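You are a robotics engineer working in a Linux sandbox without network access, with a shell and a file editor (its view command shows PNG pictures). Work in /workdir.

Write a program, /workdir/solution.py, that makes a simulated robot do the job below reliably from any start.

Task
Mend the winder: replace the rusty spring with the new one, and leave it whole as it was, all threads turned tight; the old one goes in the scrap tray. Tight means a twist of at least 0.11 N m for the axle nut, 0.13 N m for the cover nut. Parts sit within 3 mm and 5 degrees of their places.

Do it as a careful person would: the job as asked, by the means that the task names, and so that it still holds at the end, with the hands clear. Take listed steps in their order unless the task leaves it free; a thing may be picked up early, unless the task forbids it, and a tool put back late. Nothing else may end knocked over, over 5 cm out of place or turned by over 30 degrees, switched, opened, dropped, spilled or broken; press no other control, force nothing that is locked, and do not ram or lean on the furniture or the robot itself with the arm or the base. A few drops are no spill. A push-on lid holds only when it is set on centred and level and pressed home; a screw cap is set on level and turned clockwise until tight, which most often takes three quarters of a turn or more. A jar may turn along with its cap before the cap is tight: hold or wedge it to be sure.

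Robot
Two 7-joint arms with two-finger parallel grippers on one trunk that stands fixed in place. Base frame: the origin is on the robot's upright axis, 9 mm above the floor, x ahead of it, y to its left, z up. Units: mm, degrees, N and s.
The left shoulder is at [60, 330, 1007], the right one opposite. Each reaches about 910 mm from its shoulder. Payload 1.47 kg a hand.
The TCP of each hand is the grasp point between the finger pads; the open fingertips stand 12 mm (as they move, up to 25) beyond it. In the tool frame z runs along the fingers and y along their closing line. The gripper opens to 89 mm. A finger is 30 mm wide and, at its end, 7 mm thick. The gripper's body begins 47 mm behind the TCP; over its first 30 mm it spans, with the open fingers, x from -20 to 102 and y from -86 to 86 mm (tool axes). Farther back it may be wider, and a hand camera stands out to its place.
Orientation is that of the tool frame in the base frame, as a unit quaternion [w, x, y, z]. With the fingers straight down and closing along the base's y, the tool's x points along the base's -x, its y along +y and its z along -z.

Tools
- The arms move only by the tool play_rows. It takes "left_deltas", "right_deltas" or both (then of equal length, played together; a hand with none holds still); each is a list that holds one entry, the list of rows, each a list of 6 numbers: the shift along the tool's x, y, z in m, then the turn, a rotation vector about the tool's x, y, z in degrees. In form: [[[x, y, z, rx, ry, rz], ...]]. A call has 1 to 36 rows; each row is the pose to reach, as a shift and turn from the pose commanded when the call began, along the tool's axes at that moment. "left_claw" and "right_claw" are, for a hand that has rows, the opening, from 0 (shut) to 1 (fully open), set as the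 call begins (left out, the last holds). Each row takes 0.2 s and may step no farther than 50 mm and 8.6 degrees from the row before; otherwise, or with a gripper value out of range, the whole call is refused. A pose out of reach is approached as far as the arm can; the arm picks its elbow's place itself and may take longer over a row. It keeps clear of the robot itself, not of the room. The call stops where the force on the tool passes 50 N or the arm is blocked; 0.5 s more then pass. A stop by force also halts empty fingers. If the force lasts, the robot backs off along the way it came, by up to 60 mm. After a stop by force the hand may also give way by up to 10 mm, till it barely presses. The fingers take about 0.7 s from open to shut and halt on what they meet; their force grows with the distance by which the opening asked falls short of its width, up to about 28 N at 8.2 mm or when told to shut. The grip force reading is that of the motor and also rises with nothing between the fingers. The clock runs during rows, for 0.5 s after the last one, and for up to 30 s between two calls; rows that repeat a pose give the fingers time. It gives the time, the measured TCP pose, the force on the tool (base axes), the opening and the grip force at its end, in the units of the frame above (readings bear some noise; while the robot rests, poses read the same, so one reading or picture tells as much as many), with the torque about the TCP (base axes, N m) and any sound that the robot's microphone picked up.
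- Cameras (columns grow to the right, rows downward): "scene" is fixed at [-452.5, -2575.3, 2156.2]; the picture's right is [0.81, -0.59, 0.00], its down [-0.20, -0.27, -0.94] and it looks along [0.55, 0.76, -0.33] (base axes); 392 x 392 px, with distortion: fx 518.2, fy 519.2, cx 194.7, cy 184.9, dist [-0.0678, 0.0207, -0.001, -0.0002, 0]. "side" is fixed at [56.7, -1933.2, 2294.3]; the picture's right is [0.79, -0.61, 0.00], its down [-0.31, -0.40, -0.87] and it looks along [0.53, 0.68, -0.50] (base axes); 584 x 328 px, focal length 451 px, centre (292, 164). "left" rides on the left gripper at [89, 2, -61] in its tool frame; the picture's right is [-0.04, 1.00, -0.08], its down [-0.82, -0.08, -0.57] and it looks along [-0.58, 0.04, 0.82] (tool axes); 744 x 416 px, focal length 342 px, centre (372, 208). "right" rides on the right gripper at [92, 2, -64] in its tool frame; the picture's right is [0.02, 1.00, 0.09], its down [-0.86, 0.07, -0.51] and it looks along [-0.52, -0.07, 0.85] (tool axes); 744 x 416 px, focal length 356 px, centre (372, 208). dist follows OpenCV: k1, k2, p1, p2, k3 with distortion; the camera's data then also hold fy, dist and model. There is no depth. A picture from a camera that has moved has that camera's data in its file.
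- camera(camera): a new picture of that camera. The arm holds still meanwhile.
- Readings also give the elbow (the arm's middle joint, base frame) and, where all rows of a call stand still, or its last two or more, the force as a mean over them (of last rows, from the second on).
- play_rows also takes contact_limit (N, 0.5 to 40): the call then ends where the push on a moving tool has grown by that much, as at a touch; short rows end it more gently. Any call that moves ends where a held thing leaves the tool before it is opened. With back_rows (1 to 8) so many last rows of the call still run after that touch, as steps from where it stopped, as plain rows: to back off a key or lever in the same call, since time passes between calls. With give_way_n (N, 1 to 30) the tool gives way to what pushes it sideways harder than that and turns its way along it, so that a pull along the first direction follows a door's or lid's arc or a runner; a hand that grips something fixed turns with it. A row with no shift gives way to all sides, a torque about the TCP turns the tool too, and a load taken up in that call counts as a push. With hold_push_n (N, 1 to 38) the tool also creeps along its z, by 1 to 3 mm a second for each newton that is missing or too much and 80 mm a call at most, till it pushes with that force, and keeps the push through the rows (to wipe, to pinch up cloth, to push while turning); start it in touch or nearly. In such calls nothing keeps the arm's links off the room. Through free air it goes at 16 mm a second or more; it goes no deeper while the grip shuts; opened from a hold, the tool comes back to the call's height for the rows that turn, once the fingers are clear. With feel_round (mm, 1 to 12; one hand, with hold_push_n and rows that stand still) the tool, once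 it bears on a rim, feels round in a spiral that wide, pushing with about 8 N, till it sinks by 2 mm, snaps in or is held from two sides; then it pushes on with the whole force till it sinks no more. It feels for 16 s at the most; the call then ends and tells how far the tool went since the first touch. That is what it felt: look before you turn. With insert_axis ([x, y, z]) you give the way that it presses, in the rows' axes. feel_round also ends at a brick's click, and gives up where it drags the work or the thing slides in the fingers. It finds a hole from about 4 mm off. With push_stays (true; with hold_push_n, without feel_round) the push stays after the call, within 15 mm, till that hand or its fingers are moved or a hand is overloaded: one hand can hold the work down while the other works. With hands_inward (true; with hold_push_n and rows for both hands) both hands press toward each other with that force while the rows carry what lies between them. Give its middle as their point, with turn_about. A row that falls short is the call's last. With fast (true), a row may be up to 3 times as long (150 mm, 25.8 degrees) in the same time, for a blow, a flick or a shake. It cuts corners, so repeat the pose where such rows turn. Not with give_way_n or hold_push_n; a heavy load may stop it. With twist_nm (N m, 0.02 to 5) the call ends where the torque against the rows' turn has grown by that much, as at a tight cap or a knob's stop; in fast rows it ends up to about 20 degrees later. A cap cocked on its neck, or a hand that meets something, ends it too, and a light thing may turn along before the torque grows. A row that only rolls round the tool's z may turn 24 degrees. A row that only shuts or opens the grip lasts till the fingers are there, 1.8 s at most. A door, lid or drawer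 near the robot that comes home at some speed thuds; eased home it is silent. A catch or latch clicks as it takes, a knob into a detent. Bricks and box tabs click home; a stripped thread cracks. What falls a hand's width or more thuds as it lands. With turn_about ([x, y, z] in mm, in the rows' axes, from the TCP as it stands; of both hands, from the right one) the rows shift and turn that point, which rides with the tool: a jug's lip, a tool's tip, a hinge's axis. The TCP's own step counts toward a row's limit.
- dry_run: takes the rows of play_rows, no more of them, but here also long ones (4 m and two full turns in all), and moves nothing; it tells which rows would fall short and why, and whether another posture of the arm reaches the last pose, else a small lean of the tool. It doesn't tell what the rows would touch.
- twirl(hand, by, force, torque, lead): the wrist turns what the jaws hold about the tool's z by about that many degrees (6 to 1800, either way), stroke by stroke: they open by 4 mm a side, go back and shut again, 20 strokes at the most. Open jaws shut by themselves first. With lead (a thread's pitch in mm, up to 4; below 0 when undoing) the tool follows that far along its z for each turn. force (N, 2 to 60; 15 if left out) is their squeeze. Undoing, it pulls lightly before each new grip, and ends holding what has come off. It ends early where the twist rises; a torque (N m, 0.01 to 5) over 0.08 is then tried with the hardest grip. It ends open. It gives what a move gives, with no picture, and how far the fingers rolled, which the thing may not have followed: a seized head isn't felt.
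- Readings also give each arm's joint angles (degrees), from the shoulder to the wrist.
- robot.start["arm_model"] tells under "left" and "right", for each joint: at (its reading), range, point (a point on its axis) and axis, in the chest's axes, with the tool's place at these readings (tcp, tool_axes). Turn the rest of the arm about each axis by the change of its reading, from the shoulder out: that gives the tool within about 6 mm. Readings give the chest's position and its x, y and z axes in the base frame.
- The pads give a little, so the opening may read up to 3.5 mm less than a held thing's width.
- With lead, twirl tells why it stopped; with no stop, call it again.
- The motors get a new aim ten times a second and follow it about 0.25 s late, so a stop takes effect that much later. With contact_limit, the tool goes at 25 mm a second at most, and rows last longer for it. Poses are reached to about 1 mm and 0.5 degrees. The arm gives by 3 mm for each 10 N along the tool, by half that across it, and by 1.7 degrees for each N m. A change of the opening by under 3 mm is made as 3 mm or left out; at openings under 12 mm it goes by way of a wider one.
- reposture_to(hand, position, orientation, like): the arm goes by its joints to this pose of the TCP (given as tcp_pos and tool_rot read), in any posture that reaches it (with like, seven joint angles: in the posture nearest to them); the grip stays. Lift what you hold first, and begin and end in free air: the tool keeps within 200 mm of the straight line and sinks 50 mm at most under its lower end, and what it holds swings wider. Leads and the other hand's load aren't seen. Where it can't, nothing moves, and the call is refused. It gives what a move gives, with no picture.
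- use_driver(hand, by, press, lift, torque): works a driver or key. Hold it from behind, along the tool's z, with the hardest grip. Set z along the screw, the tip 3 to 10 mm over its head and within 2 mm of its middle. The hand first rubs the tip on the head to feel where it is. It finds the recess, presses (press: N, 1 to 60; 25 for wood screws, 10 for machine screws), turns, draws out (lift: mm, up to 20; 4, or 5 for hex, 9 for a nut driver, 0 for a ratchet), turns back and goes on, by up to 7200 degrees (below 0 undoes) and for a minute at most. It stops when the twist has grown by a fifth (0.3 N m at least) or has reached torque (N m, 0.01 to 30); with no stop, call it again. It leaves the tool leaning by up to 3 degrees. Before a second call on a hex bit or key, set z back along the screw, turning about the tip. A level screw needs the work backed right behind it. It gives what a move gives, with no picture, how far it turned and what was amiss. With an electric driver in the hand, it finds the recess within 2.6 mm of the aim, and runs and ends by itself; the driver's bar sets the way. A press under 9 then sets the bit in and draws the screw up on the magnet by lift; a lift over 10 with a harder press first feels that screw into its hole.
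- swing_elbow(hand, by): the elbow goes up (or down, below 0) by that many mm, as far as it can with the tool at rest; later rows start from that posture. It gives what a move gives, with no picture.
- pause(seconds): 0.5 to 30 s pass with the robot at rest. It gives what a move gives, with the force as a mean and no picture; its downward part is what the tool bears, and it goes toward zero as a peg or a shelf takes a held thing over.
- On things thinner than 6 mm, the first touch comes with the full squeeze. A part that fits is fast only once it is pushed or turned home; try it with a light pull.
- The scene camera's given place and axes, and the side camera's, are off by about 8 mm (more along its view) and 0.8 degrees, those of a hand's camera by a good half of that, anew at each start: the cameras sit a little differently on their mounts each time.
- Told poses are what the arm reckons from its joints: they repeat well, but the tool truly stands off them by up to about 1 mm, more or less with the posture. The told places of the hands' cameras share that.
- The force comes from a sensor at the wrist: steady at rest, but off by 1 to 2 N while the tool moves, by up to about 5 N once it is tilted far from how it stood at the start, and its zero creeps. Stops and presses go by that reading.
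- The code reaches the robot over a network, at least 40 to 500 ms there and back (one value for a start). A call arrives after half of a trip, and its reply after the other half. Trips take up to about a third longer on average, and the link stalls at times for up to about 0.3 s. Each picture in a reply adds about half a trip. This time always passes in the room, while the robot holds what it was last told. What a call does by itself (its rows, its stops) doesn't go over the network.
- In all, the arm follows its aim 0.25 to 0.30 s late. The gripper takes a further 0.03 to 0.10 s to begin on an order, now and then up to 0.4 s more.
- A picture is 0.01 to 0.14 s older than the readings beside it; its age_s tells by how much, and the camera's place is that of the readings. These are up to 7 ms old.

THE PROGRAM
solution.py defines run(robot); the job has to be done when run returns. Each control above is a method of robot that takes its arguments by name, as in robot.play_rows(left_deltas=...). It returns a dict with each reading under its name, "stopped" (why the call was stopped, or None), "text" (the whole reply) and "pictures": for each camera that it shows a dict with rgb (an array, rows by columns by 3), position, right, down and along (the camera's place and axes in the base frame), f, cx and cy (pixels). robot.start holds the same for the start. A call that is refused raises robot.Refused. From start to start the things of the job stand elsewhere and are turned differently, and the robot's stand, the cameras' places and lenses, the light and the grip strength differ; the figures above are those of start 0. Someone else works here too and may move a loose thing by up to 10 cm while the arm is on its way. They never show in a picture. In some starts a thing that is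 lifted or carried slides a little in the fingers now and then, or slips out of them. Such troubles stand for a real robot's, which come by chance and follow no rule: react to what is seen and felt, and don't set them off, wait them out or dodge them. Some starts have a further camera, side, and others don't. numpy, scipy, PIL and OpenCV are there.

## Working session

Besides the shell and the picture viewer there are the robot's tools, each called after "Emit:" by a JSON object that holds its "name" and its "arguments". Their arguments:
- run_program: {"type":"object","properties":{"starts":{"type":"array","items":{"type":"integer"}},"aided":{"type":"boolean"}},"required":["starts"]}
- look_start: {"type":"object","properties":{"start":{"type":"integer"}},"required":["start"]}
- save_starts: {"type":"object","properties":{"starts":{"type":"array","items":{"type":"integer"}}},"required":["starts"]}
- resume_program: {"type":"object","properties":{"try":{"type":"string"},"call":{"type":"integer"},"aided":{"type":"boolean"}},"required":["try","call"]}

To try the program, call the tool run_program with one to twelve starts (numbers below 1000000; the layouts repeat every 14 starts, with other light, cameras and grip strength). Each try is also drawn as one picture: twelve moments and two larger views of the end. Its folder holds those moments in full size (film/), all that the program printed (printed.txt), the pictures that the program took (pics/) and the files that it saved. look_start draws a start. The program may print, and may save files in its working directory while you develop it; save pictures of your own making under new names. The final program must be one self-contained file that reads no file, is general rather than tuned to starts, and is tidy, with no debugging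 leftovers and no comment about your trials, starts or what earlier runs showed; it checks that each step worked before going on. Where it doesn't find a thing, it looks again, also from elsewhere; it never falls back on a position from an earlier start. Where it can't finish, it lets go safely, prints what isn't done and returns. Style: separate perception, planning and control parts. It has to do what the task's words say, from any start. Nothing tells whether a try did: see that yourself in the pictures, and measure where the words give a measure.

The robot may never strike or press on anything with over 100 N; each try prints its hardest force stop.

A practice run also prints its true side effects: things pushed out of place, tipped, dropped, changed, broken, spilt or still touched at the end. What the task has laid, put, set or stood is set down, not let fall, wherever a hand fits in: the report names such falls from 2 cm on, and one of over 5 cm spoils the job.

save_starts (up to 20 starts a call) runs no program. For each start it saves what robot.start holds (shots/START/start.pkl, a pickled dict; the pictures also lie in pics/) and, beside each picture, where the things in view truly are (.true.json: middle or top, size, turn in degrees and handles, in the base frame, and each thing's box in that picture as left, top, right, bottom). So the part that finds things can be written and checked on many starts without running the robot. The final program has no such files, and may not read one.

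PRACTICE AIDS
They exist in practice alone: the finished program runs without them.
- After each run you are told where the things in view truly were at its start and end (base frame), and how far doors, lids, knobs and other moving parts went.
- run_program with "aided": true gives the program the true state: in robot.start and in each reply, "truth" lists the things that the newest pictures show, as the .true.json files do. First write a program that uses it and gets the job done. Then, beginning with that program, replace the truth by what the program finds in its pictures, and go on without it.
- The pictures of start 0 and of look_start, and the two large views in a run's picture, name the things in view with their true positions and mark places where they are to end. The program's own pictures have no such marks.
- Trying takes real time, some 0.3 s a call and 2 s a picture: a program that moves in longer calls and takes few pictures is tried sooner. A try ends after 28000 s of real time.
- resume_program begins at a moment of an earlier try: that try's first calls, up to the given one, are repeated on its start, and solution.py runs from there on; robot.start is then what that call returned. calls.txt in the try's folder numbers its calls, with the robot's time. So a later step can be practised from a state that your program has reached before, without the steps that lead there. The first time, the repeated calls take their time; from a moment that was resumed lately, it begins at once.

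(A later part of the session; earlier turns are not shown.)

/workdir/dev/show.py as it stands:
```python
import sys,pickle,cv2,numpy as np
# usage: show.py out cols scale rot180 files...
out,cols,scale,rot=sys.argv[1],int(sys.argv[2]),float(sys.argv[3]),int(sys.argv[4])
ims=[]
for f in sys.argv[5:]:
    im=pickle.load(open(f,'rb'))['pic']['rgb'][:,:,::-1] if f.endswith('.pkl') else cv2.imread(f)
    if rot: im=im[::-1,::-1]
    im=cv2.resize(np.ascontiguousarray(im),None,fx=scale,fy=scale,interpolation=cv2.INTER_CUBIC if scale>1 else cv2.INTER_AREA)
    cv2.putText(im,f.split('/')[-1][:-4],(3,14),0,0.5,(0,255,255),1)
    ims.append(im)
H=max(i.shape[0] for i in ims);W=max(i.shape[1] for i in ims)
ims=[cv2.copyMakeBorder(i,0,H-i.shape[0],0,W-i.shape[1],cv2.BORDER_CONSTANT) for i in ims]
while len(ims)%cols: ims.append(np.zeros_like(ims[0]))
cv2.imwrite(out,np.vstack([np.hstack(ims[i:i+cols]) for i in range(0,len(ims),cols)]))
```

```bash
cd /workdir; R=$(ls -d runs/* | tail -1); grep -v "^move.*[0-9]  *$" $R/log.txt | cut -c1-260
```

```text
    strap reel [737.0, 167.0, 782.0] [92.0, 92.0, 26.0] yaw -92.0 tilt 0 [769.0, 795.0]
    axle nut [738.0, 168.0, 823.0] [24.0, 24.0, 11.0] yaw 119.0 tilt 1 [818.0, 829.0]
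    cover nut [610.0, 260.0, 759.0] [20.0, 20.0, 12.0] yaw 21.0 tilt 0 [753.0, 765.0]
    cover nut [613.0, 211.0, 759.0] [20.0, 20.0, 12.0] yaw -80.0 tilt 0 [753.0, 765.0]
in hand [  0.4   0.1 -21. ]
axle nut off (0, 0) true off [-0.6 -0.1] z 825.8 above low 4.3 F [0.  0.2 0.5] moved [ 0.4 -0.2]
axle nut off (0.8, 0) true off [1.3 0.1] z 826.3 above low 4.8 F [ 1.2 -0.2 -0.3] moved [-1.3  0.4]
axle nut off (-0.8, 0) true off [-1.2 -0.2] z 825.0 above low 3.5 F [-0.2  0.3  0.5] moved [0.7 0.1]
axle nut off (0, 0.8) true off [0.4 1.6] z 824.8 above low 3.3 F [ 0.4 -1.3 -2.9] moved [ 0.  -0.8]
axle nut off (0, -0.8) true off [ 0.  -1.7] z 826.3 above low 4.8 F [0.3 0.  0.5] moved [ 0.7 -0.1]
axle nut off (1.6, 0) true off [ 1.6 -0.2] z 824.1 above low 2.6 F [ 0.9 -0.1  0.5] moved [-0.3 -0.1]
axle nut off (-1.6, 0) true off [-1.4 -0.7] z 825.9 above low 4.4 F [ 0.4 -0.1  0.4] moved [-0.3  0.5]
axle nut off (0, 1.6) true off [-0.6  1.1] z 823.9 above low 2.4 F [ 1.1 -0.6  0.5] moved [ 0.9 -0.3]
axle nut off (0, -1.6) true off [-0.7 -1.3] z 825.9 above low 4.4 F [0.4 0.  0.4] moved [ 0.8 -0.2]
move [738.8 169.4 830.1] -> [738.4 167.7 823.6] gap 22.0 g 27.7 F [-0.1  0.3  1. ] T [-0.06  0.12  0.  ] t 307.3 STOP 4 : it sank and bears again, or is  the left tool went since the first touch: [-0.7, -1.8, -2.2]
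    axle nut [737.0, 167.0, 807.0] [24.0, 24.0, 11.0] yaw 108.0 tilt 0 [801.0, 812.0]
move [606.8 170.1 771. ] -> [607.6 169.2 778.4] gap 22.0 g 27.8 F [ 0.5 -0.1  0.5] T [0.02 0.11 0.  ] t 314.0 STOP 6 : the force on the tool changed b 
    strap reel [737.0, 168.0, 782.0] [92.0, 92.0, 26.0] yaw -95.0 tilt 0 [769.0, 795.0]
move [736.8 167.6 798. ] -> [736.3 167.7 808.5] gap 44.0 g 0.3 F [0.4 0.2 0.9] T [0.01 0.07 0.01] t 322.7 STOP 10 : the force on the tool changed  
    strap reel [737.0, 167.0, 782.0] [92.0, 92.0, 26.0] yaw -94.0 tilt 0 [769.0, 795.0]
pause  -> [736.4 167.8 852.1] gap 30.1 g 27.7 F [ 0.6 -0.1 -0.9] T [0.01 0.1  0.  ] t 328.3  
    new spring [640.0, 1.0, 759.0] [52.0, 49.0, 12.0] yaw 97.0 tilt 0 [753.0, 765.0]
    strap reel [737.0, 168.0, 824.0] [92.0, 92.0, 26.0] yaw -94.0 tilt 0 [811.0, 837.0]
    rusty spring [737.0, 167.0, 763.0] [52.0, 49.0, 12.0] yaw -92.0 tilt 0 [757.0, 769.0]
in hand [  0.6   0.2 -28.1]
reel off (0, 0) true off [0.3 0.4] z 809.9 above low 1.8 F [-0.1 -0.1  2.8] moved [ 0.4 -0.4]
reel off (1.2, 0) true off [1.  0.1] z 809.7 above low 1.6 F [0.7 0.1 0.6] moved [0. 0.]
reel off (0, -1.2) true off [ 0.4 -1.1] z 809.9 above low 1.8 F [ 1.4  2.5 -1.3] moved [-0.1  0.9]
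reel off (-2.2, 0) true off [-2.   0.6] z 831.5 above low 23.4 F [ 1.2 -0.1 -0.9] moved [ 1.3 -0.2]
reel off (0, 2.2) true off [0.5 2.5] z 822.8 above low 14.7 F [ 0.1 -2.6 -1.1] moved [-0.6 -0.9]
move [598.9  88.3 784.1] -> [599.5  89.7 793.8] gap 30.1 g 27.9 F [0.2 0.3 0.5] T [-0.04  0.02  0.01] t 370.1 STOP 5 : the force on the tool changed b 
    new spring [640.0, 1.0, 759.0] [52.0, 49.0, 12.0] yaw 97.0 tilt 0 [753.0, 765.0]
    rusty spring [736.0, 168.0, 763.0] [52.0, 49.0, 12.0] yaw -92.0 tilt 0 [757.0, 769.0]
    rusty spring [736.0, 167.0, 763.0] [52.0, 49.0, 12.0] yaw -91.0 tilt 0 [757.0, 769.0]
pause  -> [736.3 167.3 836.1] gap 52.1 g 27.8 F [ 0.4 -0.2 -1. ] T [0.02 0.07 0.  ] t 384.9  
    rusty spring [736.0, 167.0, 816.0] [52.0, 49.0, 12.0] yaw -91.0 tilt 0 [810.0, 822.0]
    winder housing [736.0, 145.0, 778.0] [150.0, 108.0, 50.0] yaw -92.0 tilt 0 [753.0, 803.0]
in hand [ -0.3  -0.3 -20.1]
spring off (1.2, 0) true off [ 1.2 -0.3] z 782.8 above low 1.7 F [-1.3  0.6  2.3] moved [-0.8  0.3]
spring off (0, -1.2) true off [ 0.6 -1.6] z 818.7 above low 37.6 F [ 0.4  0.3 -1. ] moved [-0.2  0.7]
spring off (-2.2, 0) true off [-2.3  0.3] z 819.8 above low 38.7 F [ 1.6 -0.7  0.3] moved [ 0.4 -0.2]
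spring off (0, 2.2) true off [-0.1  3.2] z 818.8 above low 37.7 F [ 0.  -2.1 -1.5] moved [ 0.1 -2.4]
move [736.7 166.3 777.8] -> [737.4 168.1 782.6] gap 51.5 g 27.7 F [0.6 0.1 0.4] T [-0.04  0.05  0.01] t 417.6 STOP 18 : the force on the tool changed  
    rusty spring [737.0, 168.0, 763.0] [52.0, 49.0, 12.0] yaw -91.0 tilt 0 [757.0, 769.0]
    strap reel [600.0, 90.0, 766.0] [92.0, 92.0, 26.0] yaw -94.0 tilt 0 [753.0, 779.0]
move [737.  167.8 805.7] -> [736.8 167.8 810. ] gap 30.1 g 27.4 F [ 0.4 -0.1  0.3] T [0.04 0.07 0.  ] t 433.6 STOP 15 : the force on the tool changed  
    strap reel [737.0, 168.0, 782.0] [92.0, 92.0, 26.0] yaw -94.0 tilt 0 [769.0, 795.0]
    axle nut [606.0, 169.0, 758.0] [24.0, 24.0, 11.0] yaw 108.0 tilt 0 [753.0, 764.0]
    axle nut [737.0, 167.0, 824.0] [24.0, 24.0, 11.0] yaw 108.0 tilt 0 [818.0, 829.0]
move [738.3 167.4 830.4] -> [736.7 167.6 826.4] gap 22.0 g 27.6 F [ 1.4 -0.2  0.1] T [0.02 0.1  0.01] t 450.5 STOP 4 : it sank and bears again, or is  the left tool went since the first touch: [-1.0, 0.2, -0.1]
    axle nut [736.0, 167.0, 807.0] [24.0, 24.0, 11.0] yaw 108.0 tilt 0 [801.0, 812.0]
turn -300 yaw -154.9 [736.8 167.6 825.6] -> [736.8 167.9 825.5] gap 23.6 g 27.8 F [0.4 0.2 0. ] T [0.01 0.11 0.01] t 457.2  
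    axle nut [736.0, 168.0, 806.0] [24.0, 24.0, 11.0] yaw 168.0 tilt 0 [801.0, 812.0]
    cover nut [610.0, 260.0, 759.0] [20.0, 20.0, 12.0] yaw 21.0 tilt 0 [753.0, 765.0]
    cover nut [613.0, 211.0, 759.0] [20.0, 20.0, 12.0] yaw -80.0 tilt 0 [753.0, 765.0]
turn -300 yaw -155.2 [736.8 167.6 824.7] -> [736.3 167.7 824.9] gap 22.3 g 27.8 F [0.4 0.2 0.2] T [-0.03  0.09  0.01] t 467.0  
turn -300 yaw -154.8 [736.8 167.6 823.9] -> [736.3 167.6 824.5] gap 23.6 g 27.9 F [ 0.6 -0.2  0.2] T [-0.01  0.12  0.01] t 475.9  
turn -300 yaw -154.8 [736.8 167.6 823.1] -> [736.  167.4 822.9] gap 23.6 g 27.3 F [0.5 0.1 0.4] T [-0.04  0.09 -0.01] t 484.3  
    axle nut [737.0, 168.0, 804.0] [24.0, 24.0, 11.0] yaw -11.0 tilt 0 [798.0, 809.0]
    cover nut [610.0, 260.0, 759.0] [20.0, 20.0, 12.0] yaw 21.0 tilt 0 [753.0, 765.0]
    cover nut [613.0, 211.0, 759.0] [20.0, 20.0, 12.0] yaw -80.0 tilt 0 [753.0, 765.0]
turn -300 yaw -154.9 [736.8 167.6 822.2] -> [736.4 167.4 822.7] gap 22.3 g 27.9 F [-0.3  0.3  0.2] T [0.   0.07 0.  ] t 492.4  
turn -300 yaw -155.2 [736.8 167.6 821.4] -> [736.  167.8 821.5] gap 23.6 g 28.0 F [-0.9 -1.3  0.4] T [-0.02  0.1   0.02] t 500.8  
turn -300 yaw -155.0 [736.8 167.6 820.6] -> [736.4 168.1 820.4] gap 23.6 g 27.8 F [-0.1  0.2  0.1] T [-0.05  0.08  0.03] t 509.7  
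    axle nut [736.0, 168.0, 801.0] [24.0, 24.0, 11.0] yaw 168.0 tilt 0 [796.0, 807.0]
    cover nut [610.0, 260.0, 759.0] [20.0, 20.0, 12.0] yaw 21.0 tilt 0 [753.0, 765.0]
    cover nut [613.0, 211.0, 759.0] [20.0, 20.0, 12.0] yaw -80.0 tilt 0 [753.0, 765.0]
turn -300 yaw 92.4 [736.8 167.6 819.7] -> [736.7 169.2 820.1] gap 22.0 g 27.0 F [1.2 0.7 0.2] T [ 0.04  0.04 -0.01] t 515.4 STOP 5 : the torque grew by the amount a 
    axle nut [737.0, 168.0, 801.0] [24.0, 24.0, 11.0] yaw 115.0 tilt 0 [795.0, 806.0]
    cover nut [610.0, 260.0, 759.0] [20.0, 20.0, 12.0] yaw 21.0 tilt 0 [753.0, 765.0]
    cover nut [613.0, 211.0, 759.0] [20.0, 20.0, 12.0] yaw -80.0 tilt 0 [753.0, 765.0]
turn -5 yaw 87.7 [736.8 169.2 820.1] -> [736.8 168.7 820.1] gap 22.0 g 27.6 F [1.1 0.2 0.2] T [0.04 0.07 0.21] t 516.5  
turn -5 yaw 82.7 [737.  169.2 820.1] -> [737.1 168.7 820.1] gap 22.0 g 28.0 F [ 1.7 -0.1 -0.1] T [0.01 0.06 0.2 ] t 517.5  
turn -5 yaw 78.1 [737.1 169.2 820.1] -> [736.9 169.  820.1] gap 22.9 g 28.2 F [ 2.9  1.1 -0.2] T [-0.02  0.03  0.44] t 518.5  
    axle nut [737.0, 167.0, 801.0] [24.0, 24.0, 11.0] yaw 105.0 tilt 0 [795.0, 806.0]
    cover nut [610.0, 260.0, 759.0] [20.0, 20.0, 12.0] yaw 21.0 tilt 0 [753.0, 765.0]
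    cover nut [613.0, 211.0, 759.0] [20.0, 20.0, 12.0] yaw -80.0 tilt 0 [753.0, 765.0]
    winder housing [736.0, 145.0, 778.0] [150.0, 108.0, 50.0] yaw -93.0 tilt 0 [753.0, 803.0]
    axle nut [736.0, 167.0, 801.0] [24.0, 24.0, 11.0] yaw 106.0 tilt 0 [795.0, 806.0]
```

```bash
cd /workdir; R=runs/010_start3; ls $R; python3 dev/show.py view/b.png 2 1 0 $R/r0.pkl $R/r2.pkl $R/o0.pkl $R/o1.pkl $R/o3.pkl $R/r3.pkl $R/k2.pkl $R/k4.pkl
```

```text
calls.txt
film
film.png
k0.pkl
k1.pkl
k2.pkl
k3.pkl
k4.pkl
k5.pkl
k6.pkl
log.txt
o0.pkl
o1.pkl
o2.pkl
o3.pkl
o4.pkl
pics
printed.txt
r0.pkl
r1.pkl
r2.pkl
r3.pkl
r4.pkl
r5.pkl
solution.py
```

View /workdir/view/b.png

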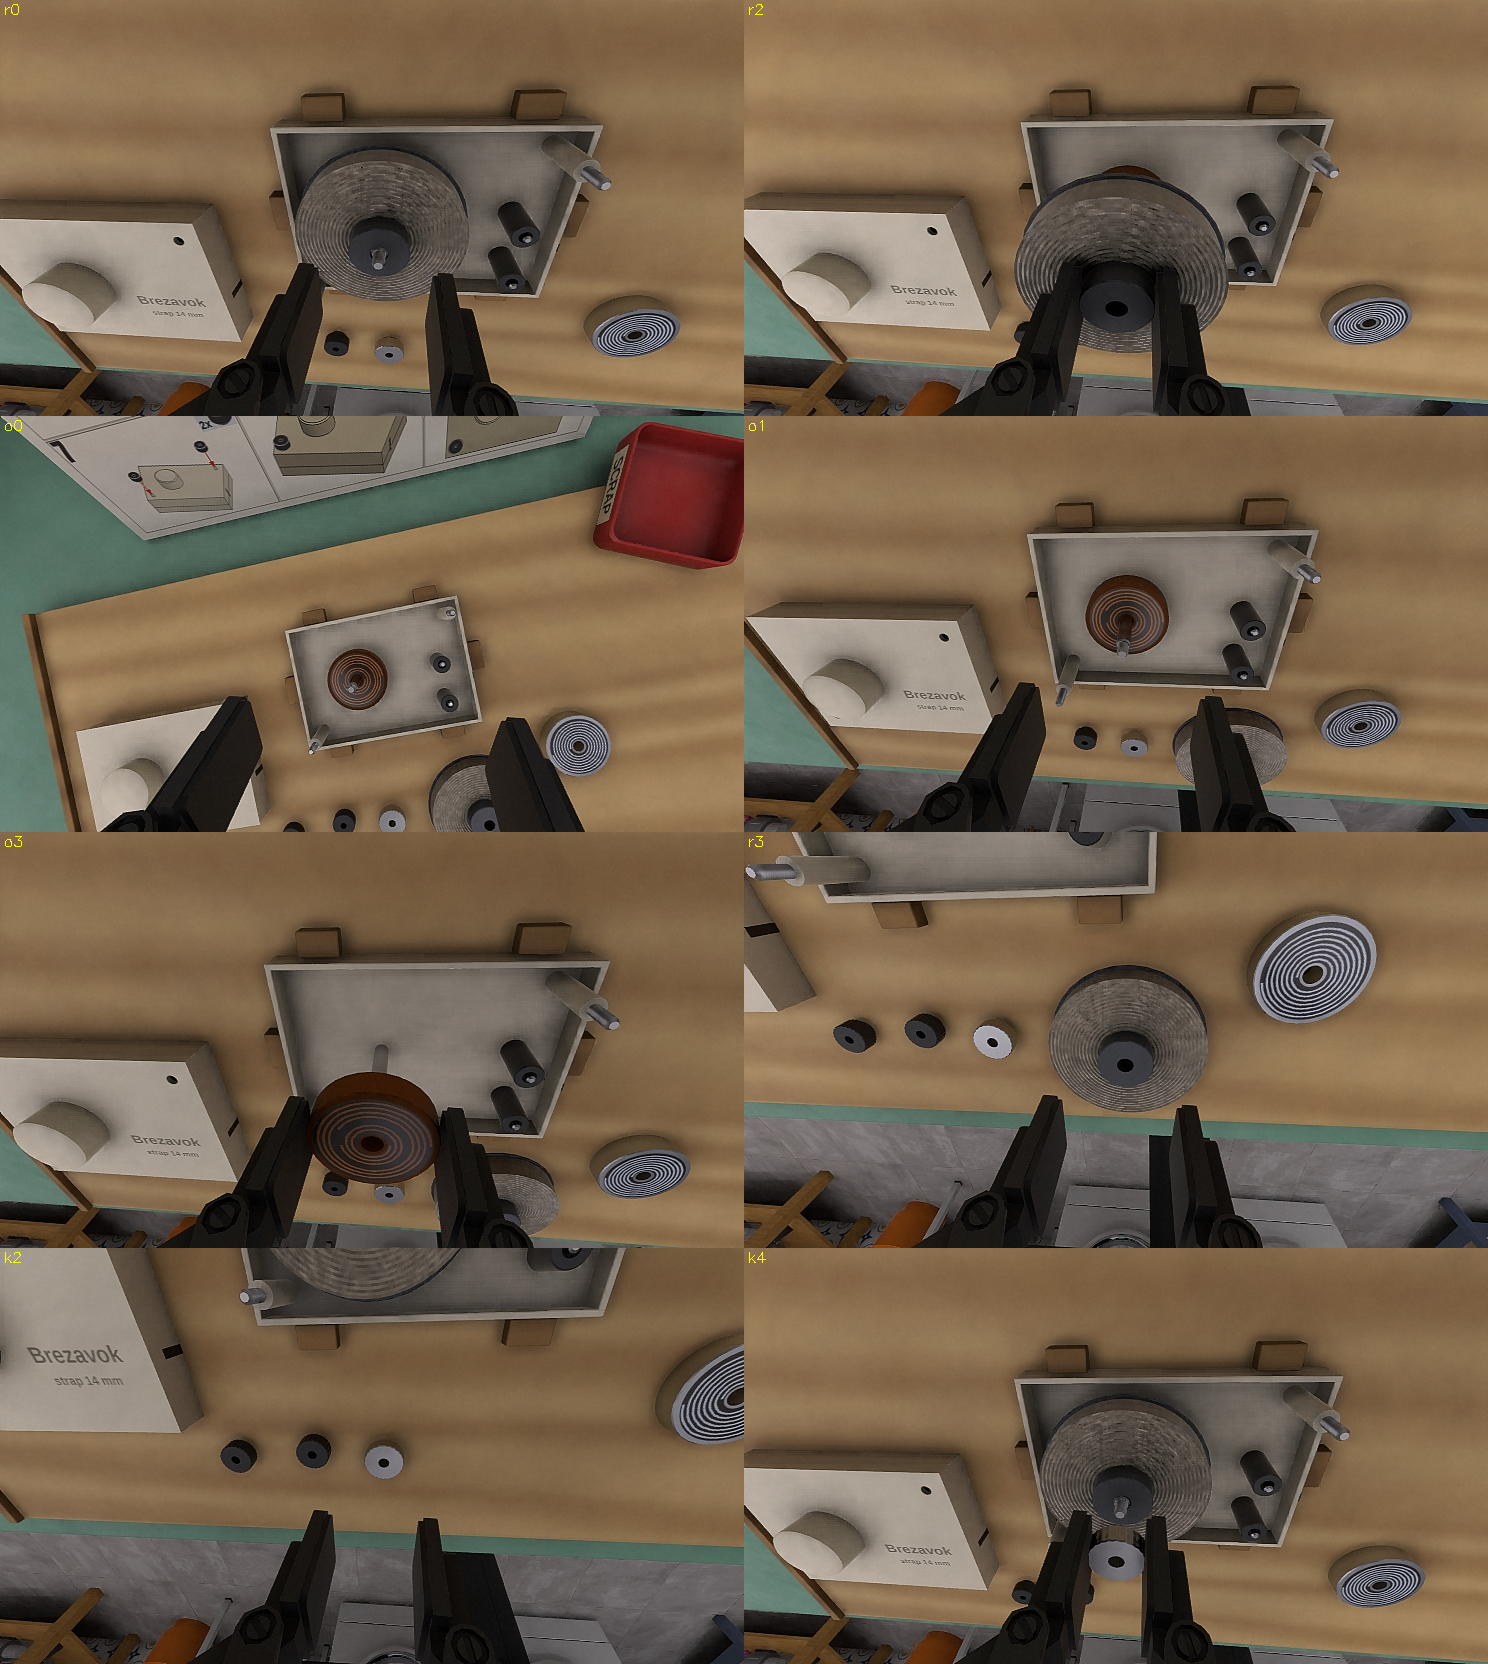

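```bash
cd /workdir; python3 - <<'EOF'
import pickle,cv2,numpy as np
o=[]
for f,(x0,x1) in (('runs/003_start0/n1.pkl',(80,240)),('runs/003_start0/n1.pkl',(460,620)),('runs/003_start0/n4.pkl',(180,340)),('runs/003_start0/n4.pkl',(370,530))):
    im=pickle.load(open(f,'rb'))['pic']['rgb'][235:416,x0:x1,::-1]
    im=(255*(im/255.)**0.55).astype(np.uint8)
    o.append(cv2.resize(im,None,fx=2.4,fy=2.4,interpolation=cv2.INTER_CUBIC))
cv2.imwrite('view/a.png',np.hstack(o))
EOF
```

```text
(no output)
```

View /workdir/view/a.png

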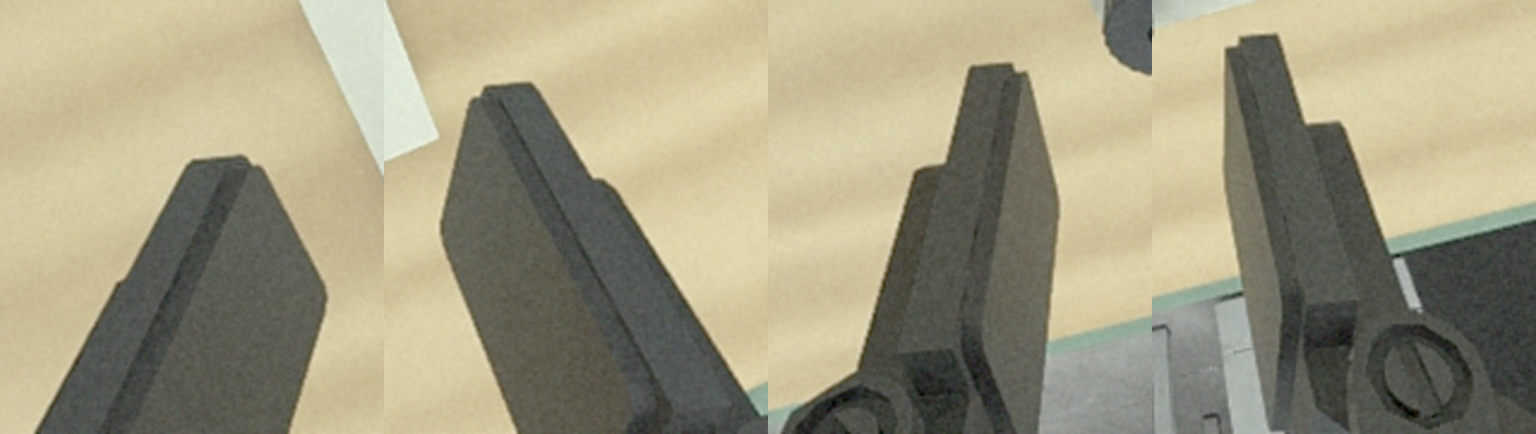

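```bash
cd /workdir; ls; ls dev runs shots view 2>/dev/null | head -150; cat dev/lib.py dev/kin.py
```

```text
dev
pics
runs
shots
solution.py
start0
view
dev:
e1.py
e2.py
e3.py
e4.py
e5.py
e6.py
kin.py
lib.py
show.py
t_kin.py
t_kin2.py
truths.py

runs:
002_start0
003_start0
004_start0
005_start0
006_start0
007_start0
007_start1
007_start9
008_start0
008_start13
008_start3
008_start9
010_start3

shots:
0
1
10
11
12
13
14
15
16
17
18
19
2
28
29
3
30
31
32
33
4
42
43
44
45
5
56
57
6
7
70
71
8
9

view:
a.png
b.png
m.png
import math, json, pickle
import numpy as np, cv2
from scipy.spatial.transform import Rotation as Rot

def quat_R(q): return Rot.from_quat([q[1],q[2],q[3],q[0]]).as_matrix()
def R_quat(R):
    x,y,z,w=Rot.from_matrix(R).as_quat(); return [w,x,y,z]
def rz(d): return Rot.from_euler('z',d,degrees=True).as_matrix()
def ry(d): return Rot.from_euler('y',d,degrees=True).as_matrix()
def rx(d): return Rot.from_euler('x',d,degrees=True).as_matrix()
DOWN=np.diag([-1.,1,-1])
def down(yaw=0,pitch=0): return rz(yaw)@ry(-pitch)@DOWN

class Arm:
    def __init__(s,robot,hand):
        s.robot,s.hand=robot,hand
        s.take(robot.start); s.sync()
    def take(s,r):
        s.r=r; h=s.hand
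        s.pos=np.array(r[h+'_tcp_pos'],float); s.R=quat_R(r[h+'_tool_rot'])
        s.gap=r[h+'_finger_gap']; s.force=np.array(r[h+'_wrist_force']); s.torque=np.array(r[h+'_torque'])
        s.joints=r[h+'_joint angles']
    def sync(s): s.cp,s.cR=s.pos.copy(),s.R.copy()
    def rows(s,p,R,step=40,ang=8,hold=0):
        d=s.cR.T@(p-s.cp); rv=Rot.from_matrix(s.cR.T@R).as_rotvec(degrees=True)
        n=max(1,math.ceil(np.linalg.norm(d)/step),math.ceil(np.linalg.norm(rv)/ang))
        rows=[[*(d*k/n/1000),*(rv*k/n)] for k in range(1,n+1)]
        return [[float(v) for v in r] for r in rows+[rows[-1]]*hold]
    def move(s,p=None,R=None,claw=None,step=40,ang=8,hold=0,verbose=True,**kw):
        p=s.cp if p is None else np.array(p,float); R=s.cR if R is None else R
        a={s.hand+'_deltas':[s.rows(p,R,step,ang,hold)]}
        if claw is not None: a[s.hand+'_claw']=claw
        r=s.robot.play_rows(**a,**kw); s.take(r)
        s.cp,s.cR=p.copy(),R.copy()
        if r['stopped']: s.sync()
        if verbose: s.say('move',p)
        return r
    def say(s,tag,p=None):
        print(tag,'' if p is None else np.round(p,1),'->',s.pos,'gap',s.gap,'g',s.r[s.hand+'_grip_force'],'F',s.force,'T',s.torque,'t',s.r['t'],(s.r['stopped'] or '').replace('(left hand)','').replace('stopped in row','STOP')[:40],extra(s.r)[:160])
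    def settle(s,tol=0.25,n=3):
        goal=s.cp.copy()
        for k in range(n):
            e=goal-s.pos
            if np.linalg.norm(e)<tol: break
            s.move(s.cp+e,verbose=False)
        s.say('settle',goal)
    def turn(s,c,by,rise=0,claw=None,pre=0,ang=8,verbose=True,hold=0,**kw):
        # about the vertical through c, ccw positive
        n=max(1,math.ceil(abs(by)/ang)); c=np.array(c,float)
        ab=s.cR.T@(c-s.cp)
        rows=[[0.]*6]*pre+[[*(s.cR.T@[0,0,rise*k/n/1000]),*(s.cR.T@[0,0,by*k/n])] for k in range(1,n+1)]
        rows+=[rows[-1]]*hold
        a={s.hand+'_deltas':[[[float(v) for v in r] for r in rows]],'turn_about':[float(v) for v in ab]}
        if claw is not None: a[s.hand+'_claw']=claw
        r=s.robot.play_rows(**a,**kw); s.take(r)
        s.cp=c+rz(by)@(s.cp-c)+[0,0,rise]; s.cR=rz(by)@s.cR
        goal=s.cp.copy()
        if r['stopped']: s.sync()
        if verbose: s.say('turn %.0f yaw %.1f'%(by,math.degrees(math.atan2(s.R[1,0],s.R[0,0]))),goal)
        return r
    def pause(s,t=0.5):
        s.take(s.robot.pause(seconds=t)); s.say('pause')
    def twirl(s,**kw):
        r=s.robot.twirl(hand=s.hand,**kw); s.take(r); s.sync(); s.say('twirl %s'%kw); return r
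    def repost(s,p,R,like):
        r=s.robot.reposture_to(hand=s.hand,position=[float(v) for v in p],orientation=R_quat(R),like=[float(v) for v in like]); s.take(r); s.cp,s.cR=np.array(p,float),R; s.say('rep')
    def truth(s,*names,name=None):
        s.look(name)
        for t in s.tr or []:
            if not names or any(n in t['name'] for n in names): print('   ',t['name'],t.get('centre'),t.get('size'),'yaw',t.get('yaw'),'tilt',t.get('tilt'),t.get('foot_top_z'))
    def look(s,name=None):
        r=s.robot.camera(camera=s.hand)
        pic=r['pictures'][s.hand]; s.tr=r.get('truth')
        if name: pickle.dump(dict(pic=pic,pos=s.pos,R=s.R,truth=r.get('truth')),open(name+'.pkl','wb'))
        return pic

SH={'left':np.array([60,330.]),'right':np.array([60,-330.])}
def azim(hand,p):
    d=np.array(p[:2])-SH[hand]; return math.degrees(math.atan2(d[1],d[0]))
def out(yaw,tilt=0):
    # camera on the far side (tool x along yaw), fingers leaning outward by tilt
    return rz(yaw)@ry(-tilt)@np.diag([1.,-1,-1])
def T(truth,name):
    return [t for t in truth if t['name']==name]
def short(r):
    return '\n'.join(l for l in r['text'].split('\n') if not l.startswith(('right_','chest','left_elbow','left_joint','left_tool')))

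def extra(r):
    return ' | '.join(l for l in r['text'].split('\n') if not l.startswith(('right_','chest','left_','t:','stopped in','left joints','right joints','head pan','stops so far')))

import builtins
_log=open('log.txt','w')
def print(*a,**k): builtins.print(*a,**k,file=_log,flush=True)
from scipy.optimize import least_squares
class Chain:
    def __init__(s,start,hand):
        m=start['arm_model'][hand]
        s.at=np.array(m['at']); s.rng=np.array(m['range']); s.pt=np.array(m['point'])+start['chest position']
        s.ax=np.array(m['axis']); s.ax/=np.linalg.norm(s.ax,axis=1)[:,None]
        s.tcp=np.array(m['tcp'])+start['chest position']; s.R0=np.array(m['tool_axes']).T
    def fk(s,q,full=False):
        R=np.eye(3); t=np.zeros(3); pts=[]; axs=[]
        for a,p,d in zip(s.ax,s.pt,np.radians(np.array(q)-s.at)):
            pts.append(R@p+t); axs.append(R@a)
            Q=cv2.Rodrigues(a*d)[0]
            t=t+R@(p-Q@p); R=R@Q
        if full: return R@s.tcp+t,R@s.R0,np.array(pts),np.array(axs)
        return R@s.tcp+t,R@s.R0
    def ik(s,p,R,q0,w=0.02):
        q0=np.clip(q0,s.rng[:,0]+4,s.rng[:,1]-4)
        def f(q):
            a,B=s.fk(q)
            return np.r_[a-p,Rot.from_matrix(B@R.T).as_rotvec()*300,w*(q-q0)]
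        r=least_squares(f,q0,bounds=(s.rng[:,0]+3,s.rng[:,1]-3))
        return r.x,np.linalg.norm(r.fun[:6])
```

```bash
cd /workdir; cat dev/e5.py; echo ------; cat dev/e6.py; echo -----; cat dev/show.py dev/truths.py
```

```text
def grip_tcp(c,zb,yaw,th,tip=25.3):
    # c: axis; zb: height of the lowest finger corner
    s,k=math.sin(math.radians(th)),math.cos(math.radians(th))
    low=-15*k+tip*s
    back=(low+5) if th>0 else 0
    return np.array([c[0],c[1],zb+15*s+tip*k])+rz(yaw)@[-back,0,0]
def unscrew(L,c,zb,th,half,total,w=20,pitch=0.8,ang=24):
    az=azim('left',c)
    p=grip_tcp(c,zb,az-half,th)
    L.move(grip_tcp(c,zb,az,th)+[0,0,35],out(az,th),claw=(w+9)/89)
    L.move(p+[0,0,20],out(az-half,th),ang=24,fast=True)
    L.move(p,step=5,contact_limit=5)
    n=math.ceil(total/(2*half))
    for k in range(n):
        L.turn(c,2*half,pitch*2*half/360 if k*2*half<1800 else 0,claw=0,pre=1,ang=ang,fast=True,verbose=k<2 or k==n-1)
        if k<n-1: L.turn(c,-2*half,claw=(w+7)/89,pre=1,ang=ang,fast=True,verbose=k<2)
    L.turn(c,-half if th else -60,0,claw=(w+7)/89,pre=1,ang=ang,fast=True)
    L.move(claw=0)
    L.move(L.cp+[0,0,4],hold=2)
    L.move(L.cp+[0,0,12],step=4,contact_limit=3)
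def park(L,xy,th,w,zt):
    az=azim('left',xy)
    L.move([*xy,L.cp[2]],out(az,th),ang=20,step=60,fast=True)
    L.move([*xy,zt+8])
    L.move([*xy,zt-10],step=3,contact_limit=2)
    L.move(claw=(w+10)/89); L.move(L.cp+[0,0,70])
def run(robot):
    L=Arm(robot,'left'); tr=robot.start['truth']
    H=T(tr,'winder cover')[0]; hc=np.array(H['centre']); yaw=H['yaw']; z0=T(tr,'winder work board')[0]['foot_top_z'][0]+15
    W=lambda u,v,z: np.array([hc[0],hc[1],z0])+rz(yaw)@[u,v,z]
    L.repost([740,120,900],out(-17,30),[15.6, 33.0, 1.8, 95.0, -2.8, 21.9, 2.3]); L.truth(name='s0')
    nuts=sorted([np.array(t['centre']) for t in T(L.tr,'cover nut')],key=lambda p:p[0])
    if False:
        c=nuts[0]; az=azim('left',c)
        L.move(grip_tcp(c,z0+41,az,0)+[0,0,25],out(az,0),claw=0.33); L.move(grip_tcp(c,z0+41,az,0),step=8)
        L.move(claw=0,hold=2)
        for k in range(10):
            L.turn(c,-2 if k<6 else -6,hold=2)
        L.truth('nut','housing')
        for k in range(6):
            L.turn(c,2 if k<4 else 6,hold=2)
        L.truth('nut','housing')
        L.turn(c,60); L.truth('nut','housing')
        L.turn(c,-120,twist_nm=0.1);L.pause(); L.truth('nut','housing')
        return
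    unscrew(L,nuts[0],z0+41,0,160,1950,ang=25); L.truth('nut','housing',name='a0')
    park(L,W(-110,-130,0)[:2],0,20,z0+27)
    unscrew(L,nuts[1],z0+40.5,30,50,1950,ang=25.5); L.truth('nut','housing',name='a1')
    L.move(L.cp+[0,0,10]); L.move(W(30,-120,0)*[1,1,0]+[0,0,L.cp[2]])
    park(L,W(-60,-130,0)[:2],30,20,z0+31)
    d=W(-25,0,0); ya=yaw+90
    L.move([d[0],d[1],z0+110],out(ya,0),claw=0.62); L.truth(name='c0')
    L.move([d[0],d[1],z0+43+24],step=8,contact_limit=4); L.move(claw=0,hold=1); L.truth('cover',name='c1')
    L.move(L.cp+[0,0,45],step=5,contact_limit=8); L.pause(); L.truth(name='c2')
    q=W(-225,-50,0); L.move([q[0],q[1],L.cp[2]],step=25); L.truth('cover',name='c3')
    L.move(L.cp+[0,0,-50]); L.move(L.cp+[0,0,-20],step=3,contact_limit=3); L.move(claw=0.62); L.move(L.cp+[0,0,70])
    L.move(W(0,0,165),out(-17,30),claw=1); L.truth(name='i0')
    L.move(W(-25,-10,110),out(-17,20)); L.truth('zz',name='i1')
    L.move(W(-25,0,100),out(-17,0)); L.truth('zz',name='i2')
    ax=[t for t in L.tr if 'axle' in t['name']][0]
    unscrew(L,np.array(ax['centre']),ax['foot_top_z'][0]+2,0,160,2200,w=ax['size'][0],pitch=1.0,ang=25); L.truth(name='a2')
    park(L,W(-130,-90,0)[:2],0,ax['size'][0],z0+27)
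    L.move(W(-25,-10,110),out(-17,20),claw=1); L.truth(name='j1')
    L.move(W(-25,-40,85),out(-17,-10)); L.truth('zz',name='j2')
------
def grip_tcp(c,zb,yaw,th,tip=25.3):
    # c: axis; zb: height of the lowest finger corner
    s,k=math.sin(math.radians(th)),math.cos(math.radians(th))
    low=-15*k+tip*s
    back=(low+5) if th>0 else 0
    return np.array([c[0],c[1],zb+15*s+tip*k])+rz(yaw)@[-back,0,0]

def goto(L,p,R=None,n=2,**kw):
    p=np.array(p,float); L.move(p,R,verbose=False,**kw)
    for k in range(n):
        e=p-L.pos
        if np.linalg.norm(e)<0.6: break
        L.move(L.cp+e,verbose=False)
    L.cp=0.5*(L.cp+L.pos) if False else L.cp
def get(L,name,near=None):
    L.look(); ts=[t for t in L.tr if t['name']==name]
    if near is not None: ts.sort(key=lambda t:np.linalg.norm(np.array(t['centre'])[:2]-near[:2]))
    return ts[0]
def probe(L,xy,ztop,zlow,offs,tag,f=4):
    for o in offs:
        goto(L,[xy[0]+o[0],xy[1]+o[1],ztop])
        p0=L.pos.copy()
        L.move(L.cp+[0,0,zlow-ztop],step=2.5,contact_limit=f,verbose=False)
        print(tag,'off',o,'true off',np.round(p0[:2]-xy[:2],1),'z',L.pos[2],'above low',round(L.pos[2]-zlow,1),'F',L.force,'moved',np.round(L.pos[:2]-p0[:2],1))
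        L.move(L.cp+[0,0,ztop-L.pos[2]],step=4,verbose=False)
        if abs(L.force[2])>1.5: L.say('   drag')
def park(L,xy,w,zt):
    L.move([*xy,L.cp[2]]); L.move([*xy,zt+8]); L.move([*xy,zt-10],step=3,contact_limit=2)
    p=L.cp.copy()
    L.move(claw=(w+10)/89); L.move(L.cp+[0,0,70]); return p
def screw(L,c,th,half,w,pitch,n):
    az=azim('left',c)
    for k in range(n):
        L.turn(c,half*(1 if k==0 else 2),claw=(w+7)/89,pre=1,ang=22 if th==0 else 17,fast=True,verbose=False)
        r=L.turn(c,-2*half,-pitch*2*half/360,claw=0,pre=1,ang=22 if th==0 else 8.5,twist_nm=0.1)
        if k%3==0 or r['stopped']: L.truth('nut')
        if r['stopped']: break
    for k in range(5):
        L.turn(c,-5,hold=1)
        if L.torque[2]>0.22: break
    L.truth('nut','housing')
    L.move(claw=(w+8)/89); L.move(L.cp+[0,0,40]); L.move(R=out(az,th))
def run(robot):
    L=Arm(robot,'left')
    hc=np.array([736,145.6]); yaw=-92; z0=753
    W=lambda u,v,z: np.array([hc[0],hc[1],z0])+rz(yaw)@[u,v,z]
    A=W(-22,0,0); R0=out(-5,0)
    L.move(R=R0,ang=20,fast=True); L.truth('nut','reel',name='k0')
    L.move(L.cp+[0,0,12]); n=get(L,'axle nut'); d=np.array(n['centre'])-L.pos; print('in hand',d)
    zt=z0+50+2+5.5-d[2]
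    probe(L,A[:2]-d[:2],zt,zt-10,[(0,0),(0.8,0),(-0.8,0),(0,0.8),(0,-0.8),(1.6,0),(-1.6,0),(0,1.6),(0,-1.6)],'axle nut')
    goto(L,[A[0]-d[0]+2,A[1]-d[1]+1.5,zt-1]); L.move(hold=3,hold_push_n=6,feel_round=4); L.truth('axle',name='k1')
    L.move(L.cp+[0,0,8],step=2); L.move(L.cp+[0,0,20])
    pn=park(L,W(-20,-130,0)[:2],24,z0+28)
    L.move(W(-22,0,90),R0,claw=0.5); L.truth('reel',name='r0')
    goto(L,W(-22,0,80)); L.move(W(-22,0,45),step=3,contact_limit=3); L.move(L.cp+[0,0,1.5]); L.move(claw=0,hold=1); L.truth('reel',name='r1')
    L.move(L.cp+[0,0,42],step=5,contact_limit=6); L.pause(); L.truth('reel','spring',name='r2')
    n=get(L,'strap reel'); d=np.array(n['centre'])-L.pos; print('in hand',d); zt=z0+50+2+13-d[2]
    probe(L,A[:2]-d[:2],zt,zt-38,[(0,0),(1.2,0),(0,-1.2),(-2.2,0),(0,2.2)],'reel')
    L.move(L.cp+[0,0,6])
    pr=park(L,W(62,-135,0)[:2],32,z0+26-d[2]-13)
    L.move(W(0,0,165),out(-17,30),claw=1); L.truth('spring',name='o0')
    L.move(W(-22,0,110),R0,claw=0.68); L.truth('zz',name='o1')
    goto(L,W(-22,0,45)); L.move(W(-22,0,6+23),step=3,contact_limit=3); L.move(claw=0,hold=1); L.truth('rusty',name='o2')
    L.move(L.cp+[0,0,54],step=5,contact_limit=6); L.pause(); L.truth('rusty','housing',name='o3')
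    n=get(L,'rusty spring'); d=np.array(n['centre'])-L.pos; print('in hand',d); zt=z0+50+2+6-d[2]
    probe(L,A[:2]-d[:2],zt,zt-50,[(1.2,0),(0,-1.2),(-2.2,0),(0,2.2)],'spring')
    goto(L,[*(A[:2]-d[:2]),zt]); L.move(L.cp+[0,0,-52],step=3,contact_limit=3); L.move(claw=0.68); L.move(L.cp+[0,0,60]); L.truth('rusty',name='o4')
    L.move([*pr[:2],L.cp[2]],claw=0.5); L.truth('reel',name='r3'); L.move(pr,step=10); L.move(claw=0); L.move(L.cp+[0,0,58]); L.truth('zz',name='r4')
    n=get(L,'strap reel'); d=np.array(n['centre'])-L.pos
    goto(L,[*(A[:2]-d[:2]),L.cp[2]]); L.move(L.cp+[0,0,-45],step=3,contact_limit=3); L.move(claw=0.5); L.move(L.cp+[0,0,40]); L.truth('reel',name='r5')
    L.move([*pn[:2],L.cp[2]],claw=0.38); L.truth('axle',name='k2'); L.move(pn,step=10); L.move(claw=0); L.truth('zz',name='k3'); L.move(L.cp+[0,0,65])
    n=get(L,'axle nut'); d=np.array(n['centre'])-L.pos
    goto(L,[*(A[:2]-d[:2]),L.cp[2]]); L.truth('axle',name='k4'); L.move(L.cp+[0,0,-13]); L.move(hold=3,hold_push_n=6,feel_round=4); L.truth('axle',name='k5')
    screw(L,A,0,150,24,1.0,9); L.truth('axle',name='k6')
-----
import sys,pickle,cv2,numpy as np
# usage: show.py out cols scale rot180 files...
out,cols,scale,rot=sys.argv[1],int(sys.argv[2]),float(sys.argv[3]),int(sys.argv[4])
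ims=[]
for f in sys.argv[5:]:
    im=pickle.load(open(f,'rb'))['pic']['rgb'][:,:,::-1] if f.endswith('.pkl') else cv2.imread(f)
    if rot: im=im[::-1,::-1]
    im=cv2.resize(np.ascontiguousarray(im),None,fx=scale,fy=scale,interpolation=cv2.INTER_CUBIC if scale>1 else cv2.INTER_AREA)
    cv2.putText(im,f.split('/')[-1][:-4],(3,14),0,0.5,(0,255,255),1)
    ims.append(im)
H=max(i.shape[0] for i in ims);W=max(i.shape[1] for i in ims)
ims=[cv2.copyMakeBorder(i,0,H-i.shape[0],0,W-i.shape[1],cv2.BORDER_CONSTANT) for i in ims]
while len(ims)%cols: ims.append(np.zeros_like(ims[0]))
cv2.imwrite(out,np.vstack([np.hstack(ims[i:i+cols]) for i in range(0,len(ims),cols)]))
import json,glob,pickle,os
def things(s):
    seen={}
    for f in glob.glob(f'shots/{s}/pics/*.true.json'):
        for t in json.load(open(f))['things']:
            t.pop('box',None); seen[json.dumps(t)]=t
    return list(seen.values())
if __name__=='__main__':
  for s in sorted(map(int,os.listdir('shots')),key=lambda s:(s%14,s)):
    if s%14>5: continue
    th=things(s); d=pickle.load(open(f'shots/{s}/start.pkl','rb'))
    g=lambda n:[(*[int(v) for v in t.get('centre',t.get('top'))],int(t['yaw']),t.get('tilt')) for t in th if t['name']==n]
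    print(s,g('winder cover'),g('new spring'),g('winder scrap'),[(n[2],n[3]) for n in g('cover nut')],{t['name'] for t in th}-{'winder cover','new spring','winder scrap','cover nut','scrap tray','winder housing','winder work board'},len(d['pictures']),d['pictures']['left'].get('model'))
```

```bash
cd /workdir; python dev/show.py view/a.png 2 1 1 runs/008_start3/s0.pkl runs/008_start13/s0.pkl runs/008_start0/s0.pkl runs/008_start9/s0.pkl runs/007_start1/s0.pkl runs/008_start3/c0.pkl; python dev/show.py view/b.png 2 1 1 runs/008_start3/{c1,c2,c3,i0,i1,i2}.pkl
```

```text
(no output)
```

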